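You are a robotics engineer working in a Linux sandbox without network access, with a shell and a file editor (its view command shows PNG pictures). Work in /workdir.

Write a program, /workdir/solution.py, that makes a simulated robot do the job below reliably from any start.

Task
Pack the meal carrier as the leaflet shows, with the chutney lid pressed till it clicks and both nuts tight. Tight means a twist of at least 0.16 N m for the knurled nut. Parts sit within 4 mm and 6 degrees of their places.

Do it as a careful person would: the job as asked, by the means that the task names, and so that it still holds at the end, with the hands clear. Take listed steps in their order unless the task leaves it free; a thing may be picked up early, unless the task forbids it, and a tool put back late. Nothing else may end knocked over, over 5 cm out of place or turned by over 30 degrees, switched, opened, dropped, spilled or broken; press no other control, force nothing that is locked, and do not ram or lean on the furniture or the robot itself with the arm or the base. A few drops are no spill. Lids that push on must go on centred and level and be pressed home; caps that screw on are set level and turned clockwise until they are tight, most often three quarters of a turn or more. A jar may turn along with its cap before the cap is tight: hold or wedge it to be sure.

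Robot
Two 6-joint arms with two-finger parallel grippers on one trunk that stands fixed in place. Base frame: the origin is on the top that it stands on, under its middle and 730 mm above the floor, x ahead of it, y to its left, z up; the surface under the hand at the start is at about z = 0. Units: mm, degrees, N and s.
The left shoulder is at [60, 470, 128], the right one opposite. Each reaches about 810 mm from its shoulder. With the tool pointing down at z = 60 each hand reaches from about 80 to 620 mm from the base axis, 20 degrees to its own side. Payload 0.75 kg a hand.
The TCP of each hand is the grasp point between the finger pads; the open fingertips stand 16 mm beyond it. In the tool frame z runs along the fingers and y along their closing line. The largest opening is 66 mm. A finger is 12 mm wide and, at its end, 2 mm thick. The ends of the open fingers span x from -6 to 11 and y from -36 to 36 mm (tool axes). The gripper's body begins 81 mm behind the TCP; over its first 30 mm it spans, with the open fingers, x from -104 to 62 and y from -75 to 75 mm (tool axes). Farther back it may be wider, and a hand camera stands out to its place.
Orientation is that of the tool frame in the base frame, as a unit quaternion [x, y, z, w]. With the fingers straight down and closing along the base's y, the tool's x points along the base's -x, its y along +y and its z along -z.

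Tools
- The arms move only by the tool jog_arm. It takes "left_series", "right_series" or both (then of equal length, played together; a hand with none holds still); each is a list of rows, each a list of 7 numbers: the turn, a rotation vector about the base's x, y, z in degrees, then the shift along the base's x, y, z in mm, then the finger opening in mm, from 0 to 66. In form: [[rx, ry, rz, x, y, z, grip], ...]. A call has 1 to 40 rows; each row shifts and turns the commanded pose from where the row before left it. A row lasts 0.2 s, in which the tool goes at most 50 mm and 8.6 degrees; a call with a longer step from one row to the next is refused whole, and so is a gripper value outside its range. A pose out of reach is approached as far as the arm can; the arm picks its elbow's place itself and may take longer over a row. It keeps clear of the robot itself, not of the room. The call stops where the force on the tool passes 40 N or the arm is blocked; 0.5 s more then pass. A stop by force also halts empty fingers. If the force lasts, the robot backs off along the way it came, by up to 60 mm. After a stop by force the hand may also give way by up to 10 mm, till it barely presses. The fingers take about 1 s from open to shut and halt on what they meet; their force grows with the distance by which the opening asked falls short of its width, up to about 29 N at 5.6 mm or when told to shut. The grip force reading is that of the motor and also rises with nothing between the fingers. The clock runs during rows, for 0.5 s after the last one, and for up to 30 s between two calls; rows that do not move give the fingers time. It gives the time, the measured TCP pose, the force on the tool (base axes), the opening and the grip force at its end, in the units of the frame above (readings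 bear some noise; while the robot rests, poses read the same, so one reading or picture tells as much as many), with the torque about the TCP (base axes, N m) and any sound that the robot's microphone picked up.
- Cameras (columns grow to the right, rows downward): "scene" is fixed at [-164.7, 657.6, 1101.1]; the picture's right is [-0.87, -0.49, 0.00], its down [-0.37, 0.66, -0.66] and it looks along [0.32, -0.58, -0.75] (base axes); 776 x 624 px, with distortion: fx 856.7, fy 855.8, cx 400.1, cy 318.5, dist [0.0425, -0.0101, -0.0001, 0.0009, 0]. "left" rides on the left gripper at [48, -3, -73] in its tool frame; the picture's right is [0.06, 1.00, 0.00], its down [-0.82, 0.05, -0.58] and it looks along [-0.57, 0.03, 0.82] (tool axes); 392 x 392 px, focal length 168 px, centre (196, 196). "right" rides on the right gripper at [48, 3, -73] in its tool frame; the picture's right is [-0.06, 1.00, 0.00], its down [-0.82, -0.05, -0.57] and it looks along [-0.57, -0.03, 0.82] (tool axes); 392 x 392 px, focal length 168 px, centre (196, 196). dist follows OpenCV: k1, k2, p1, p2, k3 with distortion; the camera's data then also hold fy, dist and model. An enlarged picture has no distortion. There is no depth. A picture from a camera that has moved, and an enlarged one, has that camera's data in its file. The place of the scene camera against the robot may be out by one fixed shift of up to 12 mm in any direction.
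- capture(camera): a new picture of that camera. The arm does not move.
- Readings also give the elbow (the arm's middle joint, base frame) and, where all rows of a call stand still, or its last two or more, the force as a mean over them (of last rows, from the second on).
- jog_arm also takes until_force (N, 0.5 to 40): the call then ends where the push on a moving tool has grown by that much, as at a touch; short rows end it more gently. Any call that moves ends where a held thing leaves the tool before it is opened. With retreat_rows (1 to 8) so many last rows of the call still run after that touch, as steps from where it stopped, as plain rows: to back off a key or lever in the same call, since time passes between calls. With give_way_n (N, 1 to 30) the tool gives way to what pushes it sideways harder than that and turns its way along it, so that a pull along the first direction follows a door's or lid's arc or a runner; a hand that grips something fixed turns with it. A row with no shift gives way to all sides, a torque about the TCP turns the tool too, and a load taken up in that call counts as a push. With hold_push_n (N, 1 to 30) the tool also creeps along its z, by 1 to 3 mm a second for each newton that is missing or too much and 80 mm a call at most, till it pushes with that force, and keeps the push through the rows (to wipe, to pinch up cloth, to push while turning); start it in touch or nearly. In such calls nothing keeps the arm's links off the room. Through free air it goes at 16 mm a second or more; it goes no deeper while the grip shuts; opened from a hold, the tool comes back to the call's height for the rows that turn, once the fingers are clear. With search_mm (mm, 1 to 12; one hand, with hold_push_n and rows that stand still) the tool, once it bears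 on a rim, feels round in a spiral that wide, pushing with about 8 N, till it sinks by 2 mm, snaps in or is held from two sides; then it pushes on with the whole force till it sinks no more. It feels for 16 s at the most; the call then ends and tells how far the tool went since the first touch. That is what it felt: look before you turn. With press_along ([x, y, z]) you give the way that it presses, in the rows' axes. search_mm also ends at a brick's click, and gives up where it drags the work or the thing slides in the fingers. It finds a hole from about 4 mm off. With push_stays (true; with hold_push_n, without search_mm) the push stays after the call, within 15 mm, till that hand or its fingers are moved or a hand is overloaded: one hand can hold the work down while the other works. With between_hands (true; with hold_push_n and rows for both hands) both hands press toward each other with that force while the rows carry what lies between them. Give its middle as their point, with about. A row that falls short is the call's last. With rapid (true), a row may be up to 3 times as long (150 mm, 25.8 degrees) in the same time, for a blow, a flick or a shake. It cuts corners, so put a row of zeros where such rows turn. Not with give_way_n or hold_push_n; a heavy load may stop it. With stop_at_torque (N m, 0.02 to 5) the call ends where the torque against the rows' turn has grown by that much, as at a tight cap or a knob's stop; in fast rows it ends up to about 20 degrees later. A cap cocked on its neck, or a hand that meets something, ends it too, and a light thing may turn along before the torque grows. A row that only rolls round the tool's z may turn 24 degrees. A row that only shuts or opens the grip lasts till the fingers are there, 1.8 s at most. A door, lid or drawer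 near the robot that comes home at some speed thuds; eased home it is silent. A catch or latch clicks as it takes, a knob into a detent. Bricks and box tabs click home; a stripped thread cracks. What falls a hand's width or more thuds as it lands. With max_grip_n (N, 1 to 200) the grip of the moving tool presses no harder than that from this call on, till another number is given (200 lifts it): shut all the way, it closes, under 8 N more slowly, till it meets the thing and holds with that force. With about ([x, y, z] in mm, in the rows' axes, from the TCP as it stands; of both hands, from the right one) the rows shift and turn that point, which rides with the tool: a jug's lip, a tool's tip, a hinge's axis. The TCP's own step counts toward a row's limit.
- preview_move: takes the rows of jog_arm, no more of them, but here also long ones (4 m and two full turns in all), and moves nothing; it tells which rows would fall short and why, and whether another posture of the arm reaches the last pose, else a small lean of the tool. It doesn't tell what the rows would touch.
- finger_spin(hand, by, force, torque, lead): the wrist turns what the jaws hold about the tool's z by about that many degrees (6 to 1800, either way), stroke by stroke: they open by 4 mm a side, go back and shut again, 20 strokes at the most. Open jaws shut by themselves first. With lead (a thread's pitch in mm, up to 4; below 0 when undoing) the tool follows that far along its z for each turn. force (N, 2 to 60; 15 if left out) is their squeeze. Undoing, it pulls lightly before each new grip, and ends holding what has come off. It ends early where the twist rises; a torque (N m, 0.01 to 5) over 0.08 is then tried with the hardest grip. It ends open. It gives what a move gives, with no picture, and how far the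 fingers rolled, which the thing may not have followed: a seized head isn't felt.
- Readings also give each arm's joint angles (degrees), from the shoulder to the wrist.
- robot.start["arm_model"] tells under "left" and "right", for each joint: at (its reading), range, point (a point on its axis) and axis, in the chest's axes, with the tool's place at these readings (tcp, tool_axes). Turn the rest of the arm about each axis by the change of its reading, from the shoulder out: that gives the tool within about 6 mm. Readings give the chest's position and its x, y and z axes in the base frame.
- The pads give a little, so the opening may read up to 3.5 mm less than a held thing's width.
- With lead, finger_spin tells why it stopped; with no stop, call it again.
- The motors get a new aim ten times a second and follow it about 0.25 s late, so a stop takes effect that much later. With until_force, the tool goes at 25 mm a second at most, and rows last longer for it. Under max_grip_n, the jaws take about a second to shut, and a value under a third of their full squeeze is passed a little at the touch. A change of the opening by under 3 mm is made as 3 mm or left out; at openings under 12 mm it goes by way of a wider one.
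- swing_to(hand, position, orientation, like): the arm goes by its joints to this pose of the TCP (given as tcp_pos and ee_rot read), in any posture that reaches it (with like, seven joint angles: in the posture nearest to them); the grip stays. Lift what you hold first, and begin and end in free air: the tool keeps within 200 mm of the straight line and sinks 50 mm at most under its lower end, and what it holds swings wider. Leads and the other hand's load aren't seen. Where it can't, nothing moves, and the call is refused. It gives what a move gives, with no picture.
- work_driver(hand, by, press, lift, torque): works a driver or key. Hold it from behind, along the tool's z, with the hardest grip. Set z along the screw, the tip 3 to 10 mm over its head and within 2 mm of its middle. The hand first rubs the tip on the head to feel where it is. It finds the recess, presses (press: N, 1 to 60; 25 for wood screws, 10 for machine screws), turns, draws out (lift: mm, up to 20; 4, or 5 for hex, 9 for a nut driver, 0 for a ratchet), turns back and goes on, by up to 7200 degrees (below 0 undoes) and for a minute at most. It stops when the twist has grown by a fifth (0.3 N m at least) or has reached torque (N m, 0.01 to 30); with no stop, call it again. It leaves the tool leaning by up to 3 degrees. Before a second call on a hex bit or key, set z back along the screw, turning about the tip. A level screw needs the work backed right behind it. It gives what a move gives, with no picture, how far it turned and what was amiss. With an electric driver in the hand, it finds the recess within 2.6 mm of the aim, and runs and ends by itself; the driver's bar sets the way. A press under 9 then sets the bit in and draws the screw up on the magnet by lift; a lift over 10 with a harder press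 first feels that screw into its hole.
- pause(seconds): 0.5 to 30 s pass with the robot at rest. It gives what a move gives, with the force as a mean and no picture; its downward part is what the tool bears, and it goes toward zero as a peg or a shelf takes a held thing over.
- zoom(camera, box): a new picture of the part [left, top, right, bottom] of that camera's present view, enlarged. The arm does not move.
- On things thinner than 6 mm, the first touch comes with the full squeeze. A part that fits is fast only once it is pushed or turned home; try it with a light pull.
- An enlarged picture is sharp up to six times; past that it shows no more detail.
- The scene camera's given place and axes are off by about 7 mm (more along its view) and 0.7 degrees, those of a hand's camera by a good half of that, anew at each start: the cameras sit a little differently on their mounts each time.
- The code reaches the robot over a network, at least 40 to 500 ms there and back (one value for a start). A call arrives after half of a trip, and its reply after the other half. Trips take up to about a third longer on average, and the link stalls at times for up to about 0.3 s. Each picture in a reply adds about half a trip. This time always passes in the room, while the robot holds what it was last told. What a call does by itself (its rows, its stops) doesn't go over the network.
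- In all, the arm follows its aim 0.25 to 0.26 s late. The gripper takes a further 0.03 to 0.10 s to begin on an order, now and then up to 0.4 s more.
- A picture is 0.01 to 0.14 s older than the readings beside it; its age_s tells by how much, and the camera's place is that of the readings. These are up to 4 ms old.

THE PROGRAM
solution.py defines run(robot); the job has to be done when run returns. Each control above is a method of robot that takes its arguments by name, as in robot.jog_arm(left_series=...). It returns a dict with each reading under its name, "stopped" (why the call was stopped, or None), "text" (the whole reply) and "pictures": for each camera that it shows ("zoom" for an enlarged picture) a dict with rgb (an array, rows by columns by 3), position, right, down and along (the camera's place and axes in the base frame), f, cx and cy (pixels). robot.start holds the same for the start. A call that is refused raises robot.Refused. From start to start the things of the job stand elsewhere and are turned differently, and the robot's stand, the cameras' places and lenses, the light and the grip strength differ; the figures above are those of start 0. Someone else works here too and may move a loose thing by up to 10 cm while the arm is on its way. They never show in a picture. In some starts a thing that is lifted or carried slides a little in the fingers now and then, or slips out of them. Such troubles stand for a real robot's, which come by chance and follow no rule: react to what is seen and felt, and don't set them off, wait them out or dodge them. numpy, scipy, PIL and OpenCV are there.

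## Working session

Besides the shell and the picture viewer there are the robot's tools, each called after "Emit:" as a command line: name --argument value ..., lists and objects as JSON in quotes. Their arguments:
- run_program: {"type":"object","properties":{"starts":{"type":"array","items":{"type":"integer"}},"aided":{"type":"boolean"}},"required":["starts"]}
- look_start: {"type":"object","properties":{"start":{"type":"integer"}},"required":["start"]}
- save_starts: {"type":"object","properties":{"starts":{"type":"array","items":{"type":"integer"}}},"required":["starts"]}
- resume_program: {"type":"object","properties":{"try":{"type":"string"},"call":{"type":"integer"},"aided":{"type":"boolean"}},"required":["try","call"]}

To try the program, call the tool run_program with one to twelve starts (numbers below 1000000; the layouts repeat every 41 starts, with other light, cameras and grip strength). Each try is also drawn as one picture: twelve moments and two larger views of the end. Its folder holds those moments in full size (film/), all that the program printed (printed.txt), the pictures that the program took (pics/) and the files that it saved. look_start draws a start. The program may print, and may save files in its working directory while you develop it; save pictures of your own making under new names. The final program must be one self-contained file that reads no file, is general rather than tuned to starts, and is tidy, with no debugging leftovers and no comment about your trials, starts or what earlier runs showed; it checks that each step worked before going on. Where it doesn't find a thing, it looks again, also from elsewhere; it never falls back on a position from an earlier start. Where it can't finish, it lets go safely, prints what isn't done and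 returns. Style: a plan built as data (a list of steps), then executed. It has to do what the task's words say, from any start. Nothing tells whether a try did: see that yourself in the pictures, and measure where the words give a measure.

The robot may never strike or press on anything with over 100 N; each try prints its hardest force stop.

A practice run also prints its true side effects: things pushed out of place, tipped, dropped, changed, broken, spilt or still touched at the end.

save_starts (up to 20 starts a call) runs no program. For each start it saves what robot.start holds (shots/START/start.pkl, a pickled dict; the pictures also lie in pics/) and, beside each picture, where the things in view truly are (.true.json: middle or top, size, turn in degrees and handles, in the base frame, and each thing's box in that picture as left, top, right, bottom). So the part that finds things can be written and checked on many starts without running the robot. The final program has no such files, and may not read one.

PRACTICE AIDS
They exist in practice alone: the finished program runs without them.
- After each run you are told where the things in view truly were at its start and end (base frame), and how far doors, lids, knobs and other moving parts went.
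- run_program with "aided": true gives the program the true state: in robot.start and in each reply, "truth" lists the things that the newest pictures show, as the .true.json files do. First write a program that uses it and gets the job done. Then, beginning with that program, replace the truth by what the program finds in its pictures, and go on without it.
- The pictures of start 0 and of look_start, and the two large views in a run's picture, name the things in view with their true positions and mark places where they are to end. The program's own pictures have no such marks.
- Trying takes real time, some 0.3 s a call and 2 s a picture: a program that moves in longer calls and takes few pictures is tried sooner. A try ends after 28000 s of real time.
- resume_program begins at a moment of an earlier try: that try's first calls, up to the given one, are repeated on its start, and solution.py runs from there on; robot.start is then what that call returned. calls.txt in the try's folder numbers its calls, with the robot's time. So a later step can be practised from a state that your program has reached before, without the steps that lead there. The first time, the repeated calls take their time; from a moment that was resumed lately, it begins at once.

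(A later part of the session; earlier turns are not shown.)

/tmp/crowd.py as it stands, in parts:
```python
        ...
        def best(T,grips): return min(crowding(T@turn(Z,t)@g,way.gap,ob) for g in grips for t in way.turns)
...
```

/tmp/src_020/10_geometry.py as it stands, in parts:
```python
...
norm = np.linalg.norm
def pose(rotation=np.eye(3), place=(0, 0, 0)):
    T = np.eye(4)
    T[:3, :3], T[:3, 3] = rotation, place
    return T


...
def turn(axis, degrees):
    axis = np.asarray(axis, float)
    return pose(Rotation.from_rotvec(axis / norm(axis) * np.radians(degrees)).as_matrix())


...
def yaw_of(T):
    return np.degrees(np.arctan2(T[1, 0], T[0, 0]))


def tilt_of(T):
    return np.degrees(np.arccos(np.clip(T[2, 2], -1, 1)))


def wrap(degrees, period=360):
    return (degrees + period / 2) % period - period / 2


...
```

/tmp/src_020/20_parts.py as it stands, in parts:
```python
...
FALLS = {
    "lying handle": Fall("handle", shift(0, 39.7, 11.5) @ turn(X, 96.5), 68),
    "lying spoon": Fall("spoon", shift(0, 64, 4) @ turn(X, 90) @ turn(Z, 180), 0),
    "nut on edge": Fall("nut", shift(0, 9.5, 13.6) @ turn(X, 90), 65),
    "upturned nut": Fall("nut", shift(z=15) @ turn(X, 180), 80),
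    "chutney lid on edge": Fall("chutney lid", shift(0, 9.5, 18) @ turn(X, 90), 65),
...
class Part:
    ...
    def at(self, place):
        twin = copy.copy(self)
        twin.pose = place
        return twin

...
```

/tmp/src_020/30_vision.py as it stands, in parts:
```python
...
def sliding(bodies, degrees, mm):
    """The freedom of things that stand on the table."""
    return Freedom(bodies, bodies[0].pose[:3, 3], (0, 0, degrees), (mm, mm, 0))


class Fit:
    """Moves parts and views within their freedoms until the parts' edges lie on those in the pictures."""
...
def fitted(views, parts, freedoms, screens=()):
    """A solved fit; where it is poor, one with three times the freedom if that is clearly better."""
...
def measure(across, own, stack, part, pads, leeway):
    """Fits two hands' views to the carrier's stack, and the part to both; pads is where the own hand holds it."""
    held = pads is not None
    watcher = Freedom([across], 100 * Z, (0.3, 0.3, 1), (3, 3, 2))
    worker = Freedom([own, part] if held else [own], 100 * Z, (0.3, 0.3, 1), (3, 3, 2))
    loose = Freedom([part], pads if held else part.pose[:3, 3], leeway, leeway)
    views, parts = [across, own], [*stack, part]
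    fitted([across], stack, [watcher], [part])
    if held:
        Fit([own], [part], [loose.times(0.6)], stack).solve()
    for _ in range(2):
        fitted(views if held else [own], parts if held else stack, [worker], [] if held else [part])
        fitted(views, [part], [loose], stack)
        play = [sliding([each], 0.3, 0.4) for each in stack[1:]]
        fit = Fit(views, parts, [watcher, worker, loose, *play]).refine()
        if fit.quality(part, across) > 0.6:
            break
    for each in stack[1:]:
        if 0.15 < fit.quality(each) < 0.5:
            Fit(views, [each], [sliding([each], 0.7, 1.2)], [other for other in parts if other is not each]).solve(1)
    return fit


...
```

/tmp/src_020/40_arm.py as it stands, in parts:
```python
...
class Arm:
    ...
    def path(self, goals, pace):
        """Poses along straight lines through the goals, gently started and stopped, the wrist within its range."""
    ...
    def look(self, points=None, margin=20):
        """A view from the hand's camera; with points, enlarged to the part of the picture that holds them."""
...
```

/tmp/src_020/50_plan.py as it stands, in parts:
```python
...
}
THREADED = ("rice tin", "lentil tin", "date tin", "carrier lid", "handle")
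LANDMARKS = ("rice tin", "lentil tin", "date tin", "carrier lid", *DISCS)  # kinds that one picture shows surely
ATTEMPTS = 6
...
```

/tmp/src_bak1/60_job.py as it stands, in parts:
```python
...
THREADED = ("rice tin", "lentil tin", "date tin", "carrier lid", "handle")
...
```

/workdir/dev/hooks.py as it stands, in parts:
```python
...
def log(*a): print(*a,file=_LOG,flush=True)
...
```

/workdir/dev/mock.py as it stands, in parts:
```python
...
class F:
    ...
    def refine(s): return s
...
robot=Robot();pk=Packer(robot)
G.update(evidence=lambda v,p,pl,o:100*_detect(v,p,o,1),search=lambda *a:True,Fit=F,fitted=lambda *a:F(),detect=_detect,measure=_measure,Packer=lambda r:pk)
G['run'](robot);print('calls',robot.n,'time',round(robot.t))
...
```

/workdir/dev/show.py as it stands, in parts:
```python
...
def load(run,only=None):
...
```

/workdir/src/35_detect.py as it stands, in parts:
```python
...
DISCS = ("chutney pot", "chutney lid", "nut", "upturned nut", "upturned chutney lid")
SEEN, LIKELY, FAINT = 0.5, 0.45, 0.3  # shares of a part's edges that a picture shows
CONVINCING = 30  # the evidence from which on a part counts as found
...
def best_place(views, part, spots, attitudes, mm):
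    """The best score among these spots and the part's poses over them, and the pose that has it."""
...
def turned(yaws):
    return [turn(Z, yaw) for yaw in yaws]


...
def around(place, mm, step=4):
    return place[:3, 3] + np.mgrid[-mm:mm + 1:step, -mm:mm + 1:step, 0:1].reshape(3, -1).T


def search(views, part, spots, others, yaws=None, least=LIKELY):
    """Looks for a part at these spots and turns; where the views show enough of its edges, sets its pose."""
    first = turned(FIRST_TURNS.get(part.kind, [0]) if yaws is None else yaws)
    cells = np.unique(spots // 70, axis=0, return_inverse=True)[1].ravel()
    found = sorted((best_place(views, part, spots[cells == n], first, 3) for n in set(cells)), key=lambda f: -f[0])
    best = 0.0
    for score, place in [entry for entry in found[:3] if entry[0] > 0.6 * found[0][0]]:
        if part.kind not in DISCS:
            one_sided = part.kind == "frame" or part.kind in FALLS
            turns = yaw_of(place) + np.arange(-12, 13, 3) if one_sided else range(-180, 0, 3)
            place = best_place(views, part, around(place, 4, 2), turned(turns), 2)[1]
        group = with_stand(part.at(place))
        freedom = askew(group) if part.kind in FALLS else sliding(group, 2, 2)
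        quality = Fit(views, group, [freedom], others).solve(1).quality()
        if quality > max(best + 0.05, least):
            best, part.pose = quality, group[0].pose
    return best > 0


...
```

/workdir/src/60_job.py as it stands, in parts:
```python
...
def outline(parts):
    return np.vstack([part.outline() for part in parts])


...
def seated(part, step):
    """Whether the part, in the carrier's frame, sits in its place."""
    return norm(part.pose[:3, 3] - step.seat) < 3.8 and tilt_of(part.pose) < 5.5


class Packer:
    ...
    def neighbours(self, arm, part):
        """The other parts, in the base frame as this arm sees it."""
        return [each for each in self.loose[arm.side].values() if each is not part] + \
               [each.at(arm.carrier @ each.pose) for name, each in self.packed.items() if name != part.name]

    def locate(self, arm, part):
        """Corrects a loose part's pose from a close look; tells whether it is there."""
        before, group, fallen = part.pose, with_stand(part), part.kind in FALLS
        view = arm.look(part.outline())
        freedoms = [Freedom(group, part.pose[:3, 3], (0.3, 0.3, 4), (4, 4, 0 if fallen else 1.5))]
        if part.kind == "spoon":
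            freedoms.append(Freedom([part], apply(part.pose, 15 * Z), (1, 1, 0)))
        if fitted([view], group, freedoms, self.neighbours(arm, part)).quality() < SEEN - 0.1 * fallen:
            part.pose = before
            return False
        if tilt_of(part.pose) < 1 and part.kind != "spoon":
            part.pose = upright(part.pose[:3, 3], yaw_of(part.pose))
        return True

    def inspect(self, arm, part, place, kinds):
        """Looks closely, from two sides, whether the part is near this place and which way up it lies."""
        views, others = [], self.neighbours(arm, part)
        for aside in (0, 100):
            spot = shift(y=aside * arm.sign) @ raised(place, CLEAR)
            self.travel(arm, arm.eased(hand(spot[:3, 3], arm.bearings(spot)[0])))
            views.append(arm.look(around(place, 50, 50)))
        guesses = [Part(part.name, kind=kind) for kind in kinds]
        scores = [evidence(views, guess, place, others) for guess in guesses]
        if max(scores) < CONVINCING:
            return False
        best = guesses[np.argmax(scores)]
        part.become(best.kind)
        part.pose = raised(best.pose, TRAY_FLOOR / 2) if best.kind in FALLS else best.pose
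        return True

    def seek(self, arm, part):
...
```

```bash
cd /workdir && awk '/^=== STEP/{s=$3} s==3||s==""' runs/022_start10/log.txt | grep -v "^      l rot\|^reach" | sed -E 's/ +/ /g; s/\[ /[/g' | cut -c1-200 | head -90
```

```text
resumed 3 78 208.0 208.1
RECOVER
 #79 t=210 jog l 2 {'max_grip_n': 200} [296.3, 231.9, 231.3] F [-1.0, 0.0, 0.3] w 10.0 0.1 [-0.03, 0.04, -0.01]
 #80 t=212 jog l 3 [296.3, 231.8, 231.3] F [0.9, 1.1, 0.5] w 66.0 0.0 
 #81 capture left 
detect rice tin 1 True 0.7s [340.6 236.2 4. ] tilt [0. 0.] yaw -137.8 err [-1. 4.] -53
 #82 t=216 jog l 13 [337.5, 229.5, 225.9] F [4.3, -3.0, 2.5] w 66.0 0.0 
 #83 zoom left [134, 49, 251, 166] 
 #84 t=219 jog l 7 [335.7, 330.3, 233.6] F [-2.1, 0.4, -0.5] w 66.0 0.2 
 #85 zoom left [92, 82, 190, 180] 
evidence rice tin 174 [353.9 240.3 26.6] tilt [-26. -6.3] yaw -134.6 [([342.0, 232.0, 46.0], 28, -85.0)]
=== STEP 3 put on rice tin from call 85 cpu 3 wall 21 rss 209
grip rice tin [362.5 195.2 77.5] tilt [26. 6.3] yaw 45.4 crowding 0.00 effort 0.76
 #86 t=229 jog l 36 [327.2, 186.4, 143.1] F [0.4, -0.2, -0.6] w 66.0 0.0 
 #87 zoom left [27, 0, 251, 224] 
locate rice tin True l:ricetin=0.65/460 rot [0. -0.2 1.3] mm [1.6 -1.1 1.2] at [355.5 239.2 27.8] tilt [-26. -6.9] yaw -133.2
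 #88 t=232 jog l 6 [343.7, 190.5, 104.3] F [0.4, -0.3, -1.1] w 21.8 0.1 
 #89 t=234 jog l 4 [343.6, 188.3, 107.2] F [-0.2, -0.1, -1.4] w 21.8 0.0 
 #90 zoom left [0, 0, 265, 265] 
locate rice tin True l:ricetin=0.69/324 rot [-0.1 -0.2 0.3] mm [-0.3 -0.4 0.1] at [355.2 238.8 27.9] tilt [-26.1 -6.9] yaw -132.8
 #91 t=237 jog l 8 [360.2, 194.3, 74.4] F [0.1, 0.0, -2.3] w 21.8 0.0 
 #92 t=238 jog l 3 [360.8, 191.5, 74.7] F [1.3, -2.2, -0.3] w 21.8 0.0 
 #93 t=240 jog l 3 [359.2, 192.6, 74.5] F [-0.6, -0.2, -0.8] w 21.8 0.1 
 #94 zoom left [0, 0, 305, 305] 
locate rice tin True l:ricetin=0.72/273 rot [-0.2 -0.2 0.6] mm [-0. -0.4 0.4] at [355.2 238.4 28.3] tilt [-26.2 -7. ] yaw -132.1
 #95 t=242 jog l 4 [360.1, 191.4, 79.1] F [1.2, -0.2, 0.3] w 21.8 0.0 
 #96 t=243 jog l 4 [359.6, 192.4, 77.8] F [-1.0, -0.4, 0.4] w 21.8 0.1 
 #97 t=245 jog l 2 {'max_grip_n': 200} [359.2, 193.2, 77.8] F [-0.8, 0.8, 0.2] w 2.9 30.8 [-0.21, -0.04, -0.05]
 #98 t=247 jog l 8 [359.3, 191.5, 111.6] F [0.6, -0.7, -2.1] w 2.9 31.1 
 #99 t=256 jog l 40 [224.1, 11.1, 226.1] F [-1.0, 3.6, -4.0] w 2.9 30.6 
 #100 t=258 jog l 5 [221.5, 9.3, 226.2] F [-1.5, 4.3, -5.0] w 2.9 30.9 
 #101 zoom right [111, 32, 277, 198] 
 #102 zoom left [0, 0, 272, 272] 
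watch rice tin [-0.8 0.1 174.1] tilt [0. 4.] yaw 178.8 | r:frame=0.89/557 r:ricetin=0.64/462 l:frame=0.81/158 l:ricetin=0.60/275
 truth [0.3 1.4 167. ] tilt 4 yaw -132.0
 #103 t=262 jog l 5 [219.8, 12.0, 193.7] F [2.7, -6.0, -0.4] w 2.9 30.7 
 #104 t=263 jog l 3 [219.6, 12.5, 193.6] F [1.1, -1.6, -2.4] w 2.9 31.0 
 #105 zoom right [120, 33, 270, 183] 
 #106 zoom left [0, 0, 274, 274] 
watch rice tin [-0.3 -1.2 144. ] tilt [-0.1 0.7] yaw -179.9 | r:frame=0.90/587 r:ricetin=0.65/535 l:frame=0.84/174 l:ricetin=0.62/277
 truth [0.2 -0.6 142. ] tilt 1 yaw -131.0
 #107 t=267 jog l 8 [219.3, 13.3, 170.9] F [2.6, -4.0, -1.8] w 2.9 30.8 
 #108 zoom right [125, 33, 264, 172] 
 #109 zoom left [0, 0, 283, 283] 
watch rice tin [0.2 -2.6 120.7] tilt [-0.3 1.3] yaw 179.6 | r:frame=0.91/571 r:ricetin=0.68/552 l:frame=0.79/178 l:ricetin=0.64/263
 truth [1.2 -1.6 118. ] tilt 2 yaw -131.0
 #110 t=271 jog l 3 [219.0, 11.1, 170.3] F [1.2, -3.0, -2.3] w 2.9 31.5 
 #111 t=273 jog l 9 [218.5, 13.4, 133.7] F [2.5, -4.4, -1.9] w 2.9 31.4 
 #112 zoom right [128, 33, 259, 164] 
 #113 capture left 
watch rice tin [0.5 -2.7 83.5] tilt [-0.2 1. ] yaw -179.6 | r:frame=0.90/543 r:ricetin=0.70/550 l:frame=0.83/141 l:ricetin=0.65/188
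 truth [1.2 -1.6 82. ] tilt 1 yaw -131.0
 #114 t=277 jog l 4 [219.1, 11.3, 134.0] F [0.1, -1.3, -3.0] w 2.9 30.8 
 #115 t=279 jog l 9 [218.3, 14.0, 96.8] F [0.2, 0.3, -4.1] w 2.9 31.2 
 #116 zoom right [128, 34, 258, 164] 
 #117 capture left 
watch rice tin [0.8 -3. 47.1] tilt [-0. 0.4] yaw 179.9 | r:frame=0.90/521 r:ricetin=0.64/508 l:frame=0.82/161 l:ricetin=0.68/187
 truth [1.2 -2.6 46. ] tilt 1 yaw -131.0
 #118 t=283 jog l 4 [219.2, 10.6, 97.1] F [0.8, -2.7, -3.4] w 2.9 31.3 
 #119 t=286 jog l 10 [218.5, 14.0, 58.0] F [0.1, 0.1, -2.8] w 2.9 30.7 
 #120 zoom right [128, 34, 258, 164] 
 #121 capture left 
watch rice tin [0.6 -3.8 7.9] tilt [-0.1 0. ] yaw -179.0 | r:frame=0.85/513 r:ricetin=0.69/469 l:frame=0.39/128 l:ricetin=0.74/186
 truth [1.2 -2.6 9. ] tilt 0 yaw -130.0
 #122 t=289 jog l 4 [219.4, 10.8, 58.6] F [0.2, -1.7, -2.2] w 2.9 31.0 
 #123 t=291 jog l 5 [219.4, 11.6, 53.8] F [0.1, -0.3, -4.2] w 2.9 31.1 
 #124 zoom right [128, 34, 258, 164] 
 #125 capture left 
watch rice tin [0.4 -0.8 4.6] tilt [0.4 -1.1] yaw 179.8 | r:frame=0.86/512 r:ricetin=0.70/476 l:frame=0.23/129 l:ricetin=0.67/186
 truth [1.2 0.4 5. ] tilt 1 yaw -132.0
 #126 t=294 jog l 2 {'max_grip_n': 200} [219.1, 11.2, 54.3] F [0.1, -0.6, 0.4] w 11.9 0.2 [0.13, 0.0, 0.02]
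 #127 t=296 jog l 6 [220.0, 8.6, 85.3] F [0.4, -2.9, 0.3] w 11.9 0.1 
 #128 t=305 jog l 38 [220.8, 116.6, 281.1] F [0.2, -0.3, 1.4] w 66.0 0.0 
 #129 zoom right [128, 34, 258, 164] 
 #130 zoom left [122, 12, 273, 163] 
watch rice tin [0.5 0.3 5. ] tilt [-0.2 -0.1] yaw -179.8 | r:frame=0.86/563 r:ricetin=0.65/500 l:frame=0.79/540 l:ricetin=0.62/420
 truth [1.2 0.4 5. ] tilt 0 yaw -132.0
```

```bash
cd /workdir && python - <<'E'
def sub(f,a,b):
    s=open(f).read();assert s.count(a)==1,(a,s.count(a));open(f,'w').write(s.replace(a,b))
D='src/35_detect.py';J='src/60_job.py';P='src/50_plan.py'
sub(D,'''def search(views''','''def find_ears(views, part, screens):
    """Turns a round part about its axis, where its ears show clearly better at another turn."""
    def tried(place):
        twin = part.at(place)
        return Fit(views, [twin], [sliding([twin], 2, 0.5)], screens).refine().quality(), twin.pose

    if part.kind in EARED and (before := tried(part.pose)[0]) < 0.78:
        attitudes = [pose(part.pose[:3, :3]) @ each for each in turned(range(-90, 90, 3))]
        quality, place = tried(best_place(views, part, around(part.pose, 0), attitudes, 2)[1])
        if quality > before + 0.06:
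            part.pose = place


def search(views''')
sub(D,'''SEEN, LIKELY''','''EARED = ("rice tin", "lentil tin", "date tin", "carrier lid")
SEEN, LIKELY''')
sub(P,'''THREADED = ("rice tin", "lentil tin", "date tin", "carrier lid", "handle")
LANDMARKS = ("rice tin", "lentil tin", "date tin", "carrier lid", *DISCS)''','''THREADED = (*EARED, "handle")
LANDMARKS = (*EARED, *DISCS)''')
E
cat > /tmp/ears.py <<'E'
import sys,re,time,collections;sys.path.insert(0,'/workdir/dev')
from show import *
cv2.setNumThreads(1);S=collections.Counter();rng=np.random.default_rng(0)
for run in sys.argv[1:]:
    d='/workdir/runs/'+run;ns=[];cases=[];k=0
    for l in open(d+'/log.txt'):
        m=re.match(r' #(\d+) (zoom|capture)',l)
        if m: ns.append(int(m.group(1)))
        m=re.match(r'(locate|watch) (\w+ tin|carrier lid)',l)
        if m and 'False' not in l: cases.append((m.group(1),m.group(2),ns[-2:] if m.group(1)=='watch' else ns[-1:]))
    V=load(d,{n for c in cases for n in c[2]});last=None
    for what,name,nn in cases:
        k=k+1 if last==(what,name) else 0;last=(what,name)
        if what=='watch' and k not in(0,1,5): continue
        views=[V[n] for n in nn];P=views[0].parts;part=[p for p in P if p.name==name][0];others=[p for p in P if p is not part];T=part.pose
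        find_ears(views,part,others);a=wrap(yaw_of(part.pose)-yaw_of(T),180);S[what,k,'flip']+=abs(a)>3
        if abs(a)>3: print(run,what,name,nn,'flipped',a.round())
        part.pose=T@turn(Z,rng.uniform(15,165));find_ears(views,part,others);b=wrap(yaw_of(part.pose)-yaw_of(T),180);S[what,k,'fixed']+=abs(b)<3;S[what,k,'n']+=1
print({k:int(v) for k,v in sorted(S.items())})
E
export OMP_NUM_THREADS=1 OPENBLAS_NUM_THREADS=1; time (python /tmp/ears.py 022_start10 020_start1 020_start2 020_start4 020_start5 018_start14 018_start15 018_start16 & python /tmp/ears.py 020_start7 020_start8 020_start9 020_start11 020_start12 018_start17 018_start18 018_start19; wait)
```

```text
022_start10 locate rice tin [87] flipped 49.0
022_start10 watch rice tin [101, 102] flipped 50.0
022_start10 watch rice tin [105, 106] flipped 49.0
022_start10 watch rice tin [120, 121] flipped 49.0
{('locate', 0, 'fixed'): 27, ('locate', 0, 'flip'): 1, ('locate', 0, 'n'): 30, ('locate', 1, 'fixed'): 23, ('locate', 1, 'flip'): 0, ('locate', 1, 'n'): 30, ('locate', 2, 'fixed'): 16, ('locate', 2, 'flip'): 0, ('locate', 2, 'n'): 30, ('locate', 3, 'fixed'): 0, ('locate', 3, 'flip'): 0, ('locate', 3, 'n'): 1, ('watch', 0, 'fixed'): 28, ('watch', 0, 'flip'): 1, ('watch', 0, 'n'): 30, ('watch', 1, 'fixed'): 29, ('watch', 1, 'flip'): 1, ('watch', 1, 'n'): 30, ('watch', 5, 'fixed'): 28, ('watch', 5, 'flip'): 1, ('watch', 5, 'n'): 30}
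020_start11 watch date tin [176, 177] flipped 6.0
020_start11 watch date tin [182, 183] flipped 5.0
{('locate', 0, 'fixed'): 30, ('locate', 0, 'flip'): 0, ('locate', 0, 'n'): 32, ('locate', 1, 'fixed'): 28, ('locate', 1, 'flip'): 0, ('locate', 1, 'n'): 32, ('locate', 2, 'fixed'): 21, ('locate', 2, 'flip'): 0, ('locate', 2, 'n'): 32, ('locate', 3, 'fixed'): 5, ('locate', 3, 'flip'): 0, ('locate', 3, 'n'): 6, ('locate', 4, 'fixed'): 6, ('locate', 4, 'flip'): 0, ('locate', 4, 'n'): 6, ('locate', 5, 'fixed'): 4, ('locate', 5, 'flip'): 0, ('locate', 5, 'n'): 6, ('watch', 0, 'fixed'): 27, ('watch', 0, 'flip'): 1, ('watch', 0, 'n'): 32, ('watch', 1, 'fixed'): 30, ('watch', 1, 'flip'): 1, ('watch', 1, 'n'): 32, ('watch', 5, 'fixed'): 30, ('watch', 5, 'flip'): 0, ('watch', 5, 'n'): 32}
real	2m14.827s
user	4m9.661s
sys	0m4.094s
```

```bash
cd /workdir && awk '/^=== STEP/{s=$3} s==5' runs/020_start11/log.txt | grep -v "^reach" | sed -E 's/ +/ /g; s/\[ /[/g' | cut -c1-220 | sed -n 10,70p
```

```text
 #170 t=340 jog l 8 [457.8, 234.5, 46.9] F [-1.9, 0.6, -1.3] w 22.1 0.1 
 #171 t=342 jog l 4 [460.3, 232.6, 48.7] F [3.6, -2.3, 0.5] w 22.1 0.0 
 #172 zoom left [0, 0, 312, 312] 
locate date tin True l:datetin=0.65/428 rot [0. 0. -0.] mm [-0.1 -0. 0.4] at [415. 238.7 4.4] tilt [0. 0.] yaw -89.3
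 #173 t=344 jog l 2 {'max_grip_n': 200} [460.3, 232.8, 48.7] F [2.4, -1.5, 0.3] w 3.1 32.8 [-0.06, 0.09, 0.0]
 #174 t=346 jog l 8 [461.6, 232.2, 82.2] F [1.5, 0.9, -2.0] w 3.1 33.0 
 #175 t=353 jog l 31 [221.4, 14.7, 224.4] F [0.2, -0.2, -2.1] w 2.7 33.0 
 #176 zoom right [109, 28, 283, 202] 
 #177 zoom left [0, 0, 276, 276] 
watch date tin [-6.6 0. 175. ] tilt [-0.1 4.1] yaw -178.8 | r:frame=0.89/384 r:ricetin=0.83/204 r:lentiltin=0.88/421 r:datetin=0.78/549 l:frame=0.85/139 l:ricetin=0.68/52 l:lentiltin=0.88/129 l:datetin=0.58/511
 truth [-5.8 0.5 170. ] tilt 4 yaw -174.0
 l rot [-0.3 0.3 -0.2] mm [-1. 0.2 -0.9] r rot [-0. 0.1 -0.1] mm [-0.8 -0.7 -0.9] slip rot [0.7 0.5 0.9] mm [3. 1.3 -1.8]
 #178 t=356 jog l 5 [215.6, 17.8, 192.7] F [-0.3, 1.7, -3.2] w 2.7 32.8 
 #179 t=358 jog l 4 [214.9, 18.9, 190.1] F [-1.9, 2.2, -3.3] w 2.7 32.7 
 #180 t=359 jog l 3 [215.5, 17.1, 190.1] F [0.6, -3.0, -0.4] w 2.7 32.9 
 #181 t=361 jog l 3 [215.3, 18.3, 190.0] F [-0.2, 2.1, -1.8] w 2.7 32.8 
 #182 zoom right [119, 27, 276, 184] 
 #183 zoom left [0, 0, 277, 277] 
watch date tin [0.2 -1.9 143.2] tilt [-0.2 1. ] yaw -179.3 | r:frame=0.89/422 r:ricetin=0.84/227 r:lentiltin=0.86/382 r:datetin=0.76/599 l:frame=0.84/151 l:ricetin=0.80/78 l:lentiltin=0.88/138 l:datetin=0.57/506
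 truth [0.2 -1.6 142. ] tilt 1 yaw -175.0
 l rot [0. 0. -0.3] mm [0.1 -0.9 0.3] r rot [0. -0. -0.1] mm [0. -0.2 0.2] slip rot [0.1 0. 0.3] mm [-0.1 0. 0.1]
 #184 t=363 jog l 3 [216.3, 16.3, 190.2] F [1.5, -4.0, 0.2] w 2.7 33.4 
 #185 t=365 jog l 3 [215.6, 17.4, 190.1] F [-1.5, 3.3, -2.5] w 2.7 33.1 
 #186 t=366 jog l 3 [215.7, 17.2, 191.3] F [0.4, -0.5, -0.7] w 2.7 32.5 
 #187 zoom right [119, 27, 276, 184] 
 #188 zoom left [0, 0, 277, 277] 
watch date tin [0.3 -0.6 144.6] tilt [-0. 0.6] yaw 179.8 | r:frame=0.89/425 r:ricetin=0.85/227 r:lentiltin=0.86/384 r:datetin=0.76/601 l:frame=0.81/151 l:ricetin=0.77/78 l:lentiltin=0.87/142 l:datetin=0.58/506
 truth [0.2 -0.6 144. ] tilt 1 yaw -176.0
 l rot [-0. -0. -0.] mm [0. -0.1 0.1] r rot [0.1 0. 0. ] mm [0. -0.1 0.1] slip rot [-0.1 0. -0.2] mm [0. -0.1 -0.1]
 #189 t=370 jog l 8 [215.8, 17.6, 180.5] F [0.6, -1.1, 8.5] w 2.9 32.7 
 #190 zoom right [121, 27, 273, 179] 
 #191 zoom left [0, 0, 278, 278] 
watch date tin [0.2 2. 138.4] tilt [0.1 -4. ] yaw -175.5 | r:frame=0.92/418 r:ricetin=0.83/235 r:lentiltin=0.87/390 r:datetin=0.83/601 l:frame=0.82/161 l:ricetin=0.78/82 l:lentiltin=0.89/159 l:datetin=0.59/480
 truth [0.2 0.4 134. ] tilt 4 yaw -176.0
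 l rot [0. 0. -0.1] mm [0. 0.2 -0.2] r rot [0. 0. -0.] mm [-0. -0. 0.1] slip rot [-3.7 0.4 4.7] mm [-0.1 -2. 3.6]
 #192 t=374 jog l 7 [219.5, 16.1, 188.5] F [0.6, -3.3, 0.0] w 2.7 32.8 
 #193 t=375 jog l 4 [220.6, 15.1, 190.1] F [2.8, -5.7, 0.1] w 2.7 32.9 
 #194 t=377 jog l 4 [220.3, 15.2, 190.3] F [2.4, -6.8, -0.1] w 2.7 33.1 
 #195 t=378 jog l 5 [220.4, 16.0, 190.2] F [2.0, -6.3, 0.3] w 2.7 33.1 
 #196 t=380 jog l 5 [220.3, 15.9, 192.0] F [0.5, -1.2, -1.6] w 2.7 33.2 
 #197 t=382 jog l 4 [220.3, 16.1, 191.3] F [2.1, -6.1, 0.5] w 2.7 33.3 
 #198 t=384 jog l 8 [219.9, 16.7, 169.8] F [0.0, 0.7, -1.6] w 2.7 33.0 
 #199 zoom right [123, 27, 269, 173] 
 #200 zoom left [0, 0, 290, 290] 
watch date tin [-0.4 -3.4 120.6] tilt [1.2 3.9] yaw -179.3 | r:frame=0.91/443 r:ricetin=0.83/249 r:lentiltin=0.92/376 r:datetin=0.82/663 l:frame=0.72/152 l:ricetin=0.85/76 l:lentiltin=0.83/106 l:datetin=0.65/483
 truth [0.2 -2.6 115. ] tilt 4 yaw -180.0
 l rot [-0.2 0. 0. ] mm [0.3 -0.6 0.3] r rot [-0. -0. -0.] mm [0. 0.1 0.1] slip rot [3.2 -1.3 0.6] mm [0.7 2. -2.6]
 #201 t=387 jog l 5 [221.3, 17.1, 163.7] F [1.0, -4.4, -0.9] w 2.6 32.8 
 #202 t=389 jog l 4 [221.1, 15.8, 164.5] F [1.3, -2.9, -0.9] w 2.6 33.2 
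 #203 t=391 jog l 7 [220.3, 18.2, 137.3] F [-0.2, 0.5, -3.4] w 2.6 32.9 
 #204 zoom right [127, 27, 264, 164] 
 #205 capture left 
watch date tin [0.2 -1.9 90.7] tilt [0.9 0.9] yaw -179.8 | r:frame=0.92/475 r:ricetin=0.80/270 r:lentiltin=0.91/337 r:datetin=0.82/687 l:frame=0.84/128 l:ricetin=0.83/80 l:lentiltin=0.87/64 l:datetin=0.76/358
 truth [1.2 -1.6 89. ] tilt 1 yaw -180.0
 l rot [-0.1 0.1 -0. ] mm [0.2 0.6 0.1] r rot [-0.1 -0. -0. ] mm [-0. 0.1 0.1] slip rot [0.6 -1. 0.2] mm [0.7 0.4 -0.4]
 #206 t=394 jog l 3 [220.6, 17.0, 138.3] F [1.2, -3.2, -0.1] w 2.6 33.4 
 #207 t=395 jog l 5 [220.9, 18.2, 135.0] F [-0.9, 2.8, -2.6] w 2.6 33.3 
 #208 zoom right [127, 27, 264, 164] 
 #209 capture left 
watch date tin [-0.2 -1.6 89. ] tilt [-0.1 0.3] yaw -179.7 | r:frame=0.90/475 r:ricetin=0.80/270 r:lentiltin=0.91/298 r:datetin=0.82/682 l:frame=0.78/130 l:ricetin=0.88/81 l:lentiltin=0.86/68 l:datetin=0.76/356
 truth [0.2 -1.6 89. ] tilt 0 yaw -180.0
```

```bash
cd /workdir && python - <<'E'
def sub(f,a,b):
    s=open(f).read();assert s.count(a)==1,(a,s.count(a));open(f,'w').write(s.replace(a,b))
D='src/35_detect.py';J='src/60_job.py';V='src/30_vision.py'
sub(V,'''        fitted(views, [part], [loose], stack)
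''','''        fitted(views, [part], [loose], stack)
        find_ears(views, part, stack)
''')
sub(J,'''    return norm(part.pose[:3, 3] - step.seat) < 3.8 and tilt_of(part.pose) < 5.5
''','''    askance = abs(wrap(yaw_of(part.pose), 180)) if part.kind in THREADED else 0
    return norm(part.pose[:3, 3] - step.seat) < 3.8 and max(tilt_of(part.pose), askance) < 5.5
''')
sub(J,'''        if fitted([view], group, freedoms, self.neighbours(arm, part)).quality() < SEEN - 0.1 * fallen:
            part.pose = before
            return False
''','''        if fitted([view], group, freedoms, others).quality() < SEEN - 0.1 * fallen:
            part.pose = before
            return False
        find_ears([view], part, others)
''')
sub(J,'''        view = arm.look(part.outline())
''','''        view, others = arm.look(part.outline()), self.neighbours(arm, part)
''')
sub(J,'''best.kind in FALLS else best.pose
''','''best.kind in FALLS else best.pose
        find_ears(views[:1], part, others)
''')
sub('dev/mock.py',"G.update(evidence","G.update(find_ears=lambda *a:None,evidence")
E
python dev/mock.py "lying spoon" | head -3; cat dev/reg2.py; cat dev/make_reg.py; ls -la dev/*.pkl /tmp/*.pkl 2>/dev/null
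```

```text
put on spoon: the left arm was stopped (left the tool)
released lying spoon tilt 90.00043329477863 low 4.952240919847238 gripper low 4.802140793967087 strain 0.664145407271435
The meal carrier is packed.
import sys,re;sys.path.insert(0,'/workdir/dev')
from show import *
from collections import defaultdict
cv2.setNumThreads(1)
def mk(e):
    v=View(dict(rgb=cv2.imdecode(e['png'],-1),f=e['f'],cx=e['cx'],cy=e['cy']),e['pose'],e['angles'])
    v.clear=np.unpackbits(e['clear'])[:v.clear.size].reshape(v.clear.shape);v.e=e;return v
HT={'rice tin':42,'lentil tin':42,'date tin':42,'carrier lid':15,'handle':47,'nut':15,'chutney pot':26,'chutney lid':14.1,'spoon':127}
def regress(kinds=None,verbose=False):
    E=defaultdict(list)
    for run,name,ea,eb in pickle.load(open('/tmp/regset.pkl','rb')):
        if kinds and not any(k in name for k in kinds): continue
        a,b=mk(ea),mk(eb);parts=[Part(n,T) for n,k,T,_,_ in ea['fit']]
        part=[p for p in parts if p.name==name][0];st=[p for p in parts if p is not part]
        mount=inv(eb['tool'])@eb['first']
        for v in (a,b):
            pass
        Fs=[t for t in eb['truth'] if t['name']=='meal carrier frame']
        if not Fs: continue
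        F=upright([*Fs[0]['centre'][:2],0],Fs[0]['yaw'])@shift(y=13.6)
        ts=[apply(inv(F),t['centre']) for t in eb['truth'] if KIND.get(t['name'])==part.kind]
        if not ts: continue
        t=min(ts,key=lambda t:norm(t[:2]-part.pose[:2,3]))
        f=measure(a,b,st,part,apply(b.pose@inv(mount),12*Z),2)
        e=apply(part.pose,HT[part.kind]/2*Z)-t
        E[name].append(np.r_[e,f.quality(view=a),f.quality(part,a),f.quality(part,b)])
        if verbose: print(run,name,E[name][-1])
    for k,v in E.items(): v=np.array(v);print('%-12s'%k,len(v),'mean',v.mean(0),'sd',v[:,:3].std(0),'max',abs(v[:,:2]).max(0))
if __name__=='__main__':
    if len(sys.argv)>1 and os.path.exists(sys.argv[1]): exec(open(sys.argv[1]).read());sys.argv.pop(1)
    regress(sys.argv[1:],len(sys.argv)==2)
# collects line-up watches (with truth) into /tmp/regset.pkl
import sys,re;sys.path.insert(0,'/workdir/dev')
from show import *
ENT={'rice tin':138,'lentil tin':138,'date tin':138,'carrier lid':168,'handle':168,'first nut':168,'second nut':168,'chutney pot':103.5,'chutney lid':119,'spoon':45}
out=[]
for d in sorted(glob.glob('/workdir/runs/%s*'%sys.argv[1])):
    L=open(d+'/log.txt').read().split('\n');P=[];cnt={}
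    for i,l in enumerate(L):
        m=re.match(r'watch (.*?) \[(.*?)\] tilt',l)
        if m and 'truth' in L[i+1] and 'slip' in L[i+2]:
            z=float(m[2].split()[2]);k=m[1]
            if ENT[k]+2<z<ENT[k]+10 and cnt.get(k,0)<2:
                cnt[k]=cnt.get(k,0)+1;P.append((k,[int(re.search(r'#(\d+)',L[i-j]).group(1)) for j in(2,1)]))
    need={n for _,ns in P for n in ns};R={e['n']:e for e in records(d) if e['n'] in need}
    out+=[(d.split('/')[-1],k,R[a],R[b]) for k,(a,b) in P]
pickle.dump(out,open('/tmp/regset.pkl','wb'));print(len(out))
-rw-r--r-- 1 agent agent 489571900 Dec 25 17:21 /tmp/armerr1.pkl
-rw-r--r-- 1 agent agent 490802766 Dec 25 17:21 /tmp/armerr2.pkl
-rw-r--r-- 1 agent agent  48265450 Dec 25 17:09 /tmp/geo0.pkl
-rw-r--r-- 1 agent agent       440 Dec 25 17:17 /tmp/mount0left.pkl
-rw-r--r-- 1 agent agent       440 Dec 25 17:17 /tmp/mount0right.pkl
-rw-r--r-- 1 agent agent  71923824 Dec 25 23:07 /tmp/regset.pkl
-rw-r--r-- 1 agent agent  59194389 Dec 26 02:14 dev/ev.pkl
```

```bash
cd /workdir; wc -l src/*.py; cat build.sh; ls; ls runs 2>/dev/null | tail -30
```

```text
   12 src/00_head.py
  139 src/10_geometry.py
  109 src/20_parts.py
  316 src/30_vision.py
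  168 src/35_detect.py
  266 src/40_arm.py
   94 src/50_plan.py
  522 src/60_job.py
 1626 total
#!/bin/bash
# build.sh final | build.sh dev [extra files]
cd /workdir
if [ "$1" = final ]; then cat src/*.py > solution.py; else shift; cat src/*.py "$@" dev/hooks.py > solution.py; fi
python -c "compile(open('solution.py').read(),'s','exec')"
build.sh
dev
montage.py
pics
runs
shots
solution.py
src
start0
018_start14
018_start15
018_start16
018_start17
018_start18
018_start19
018_start3
018_start6
019_start1
019_start10
019_start11
019_start12
019_start2
019_start4
019_start5
019_start7
019_start8
019_start9
020_start1
020_start10
020_start11
020_start12
020_start2
020_start4
020_start5
020_start7
020_start8
020_start9
021_start10
022_start10
```

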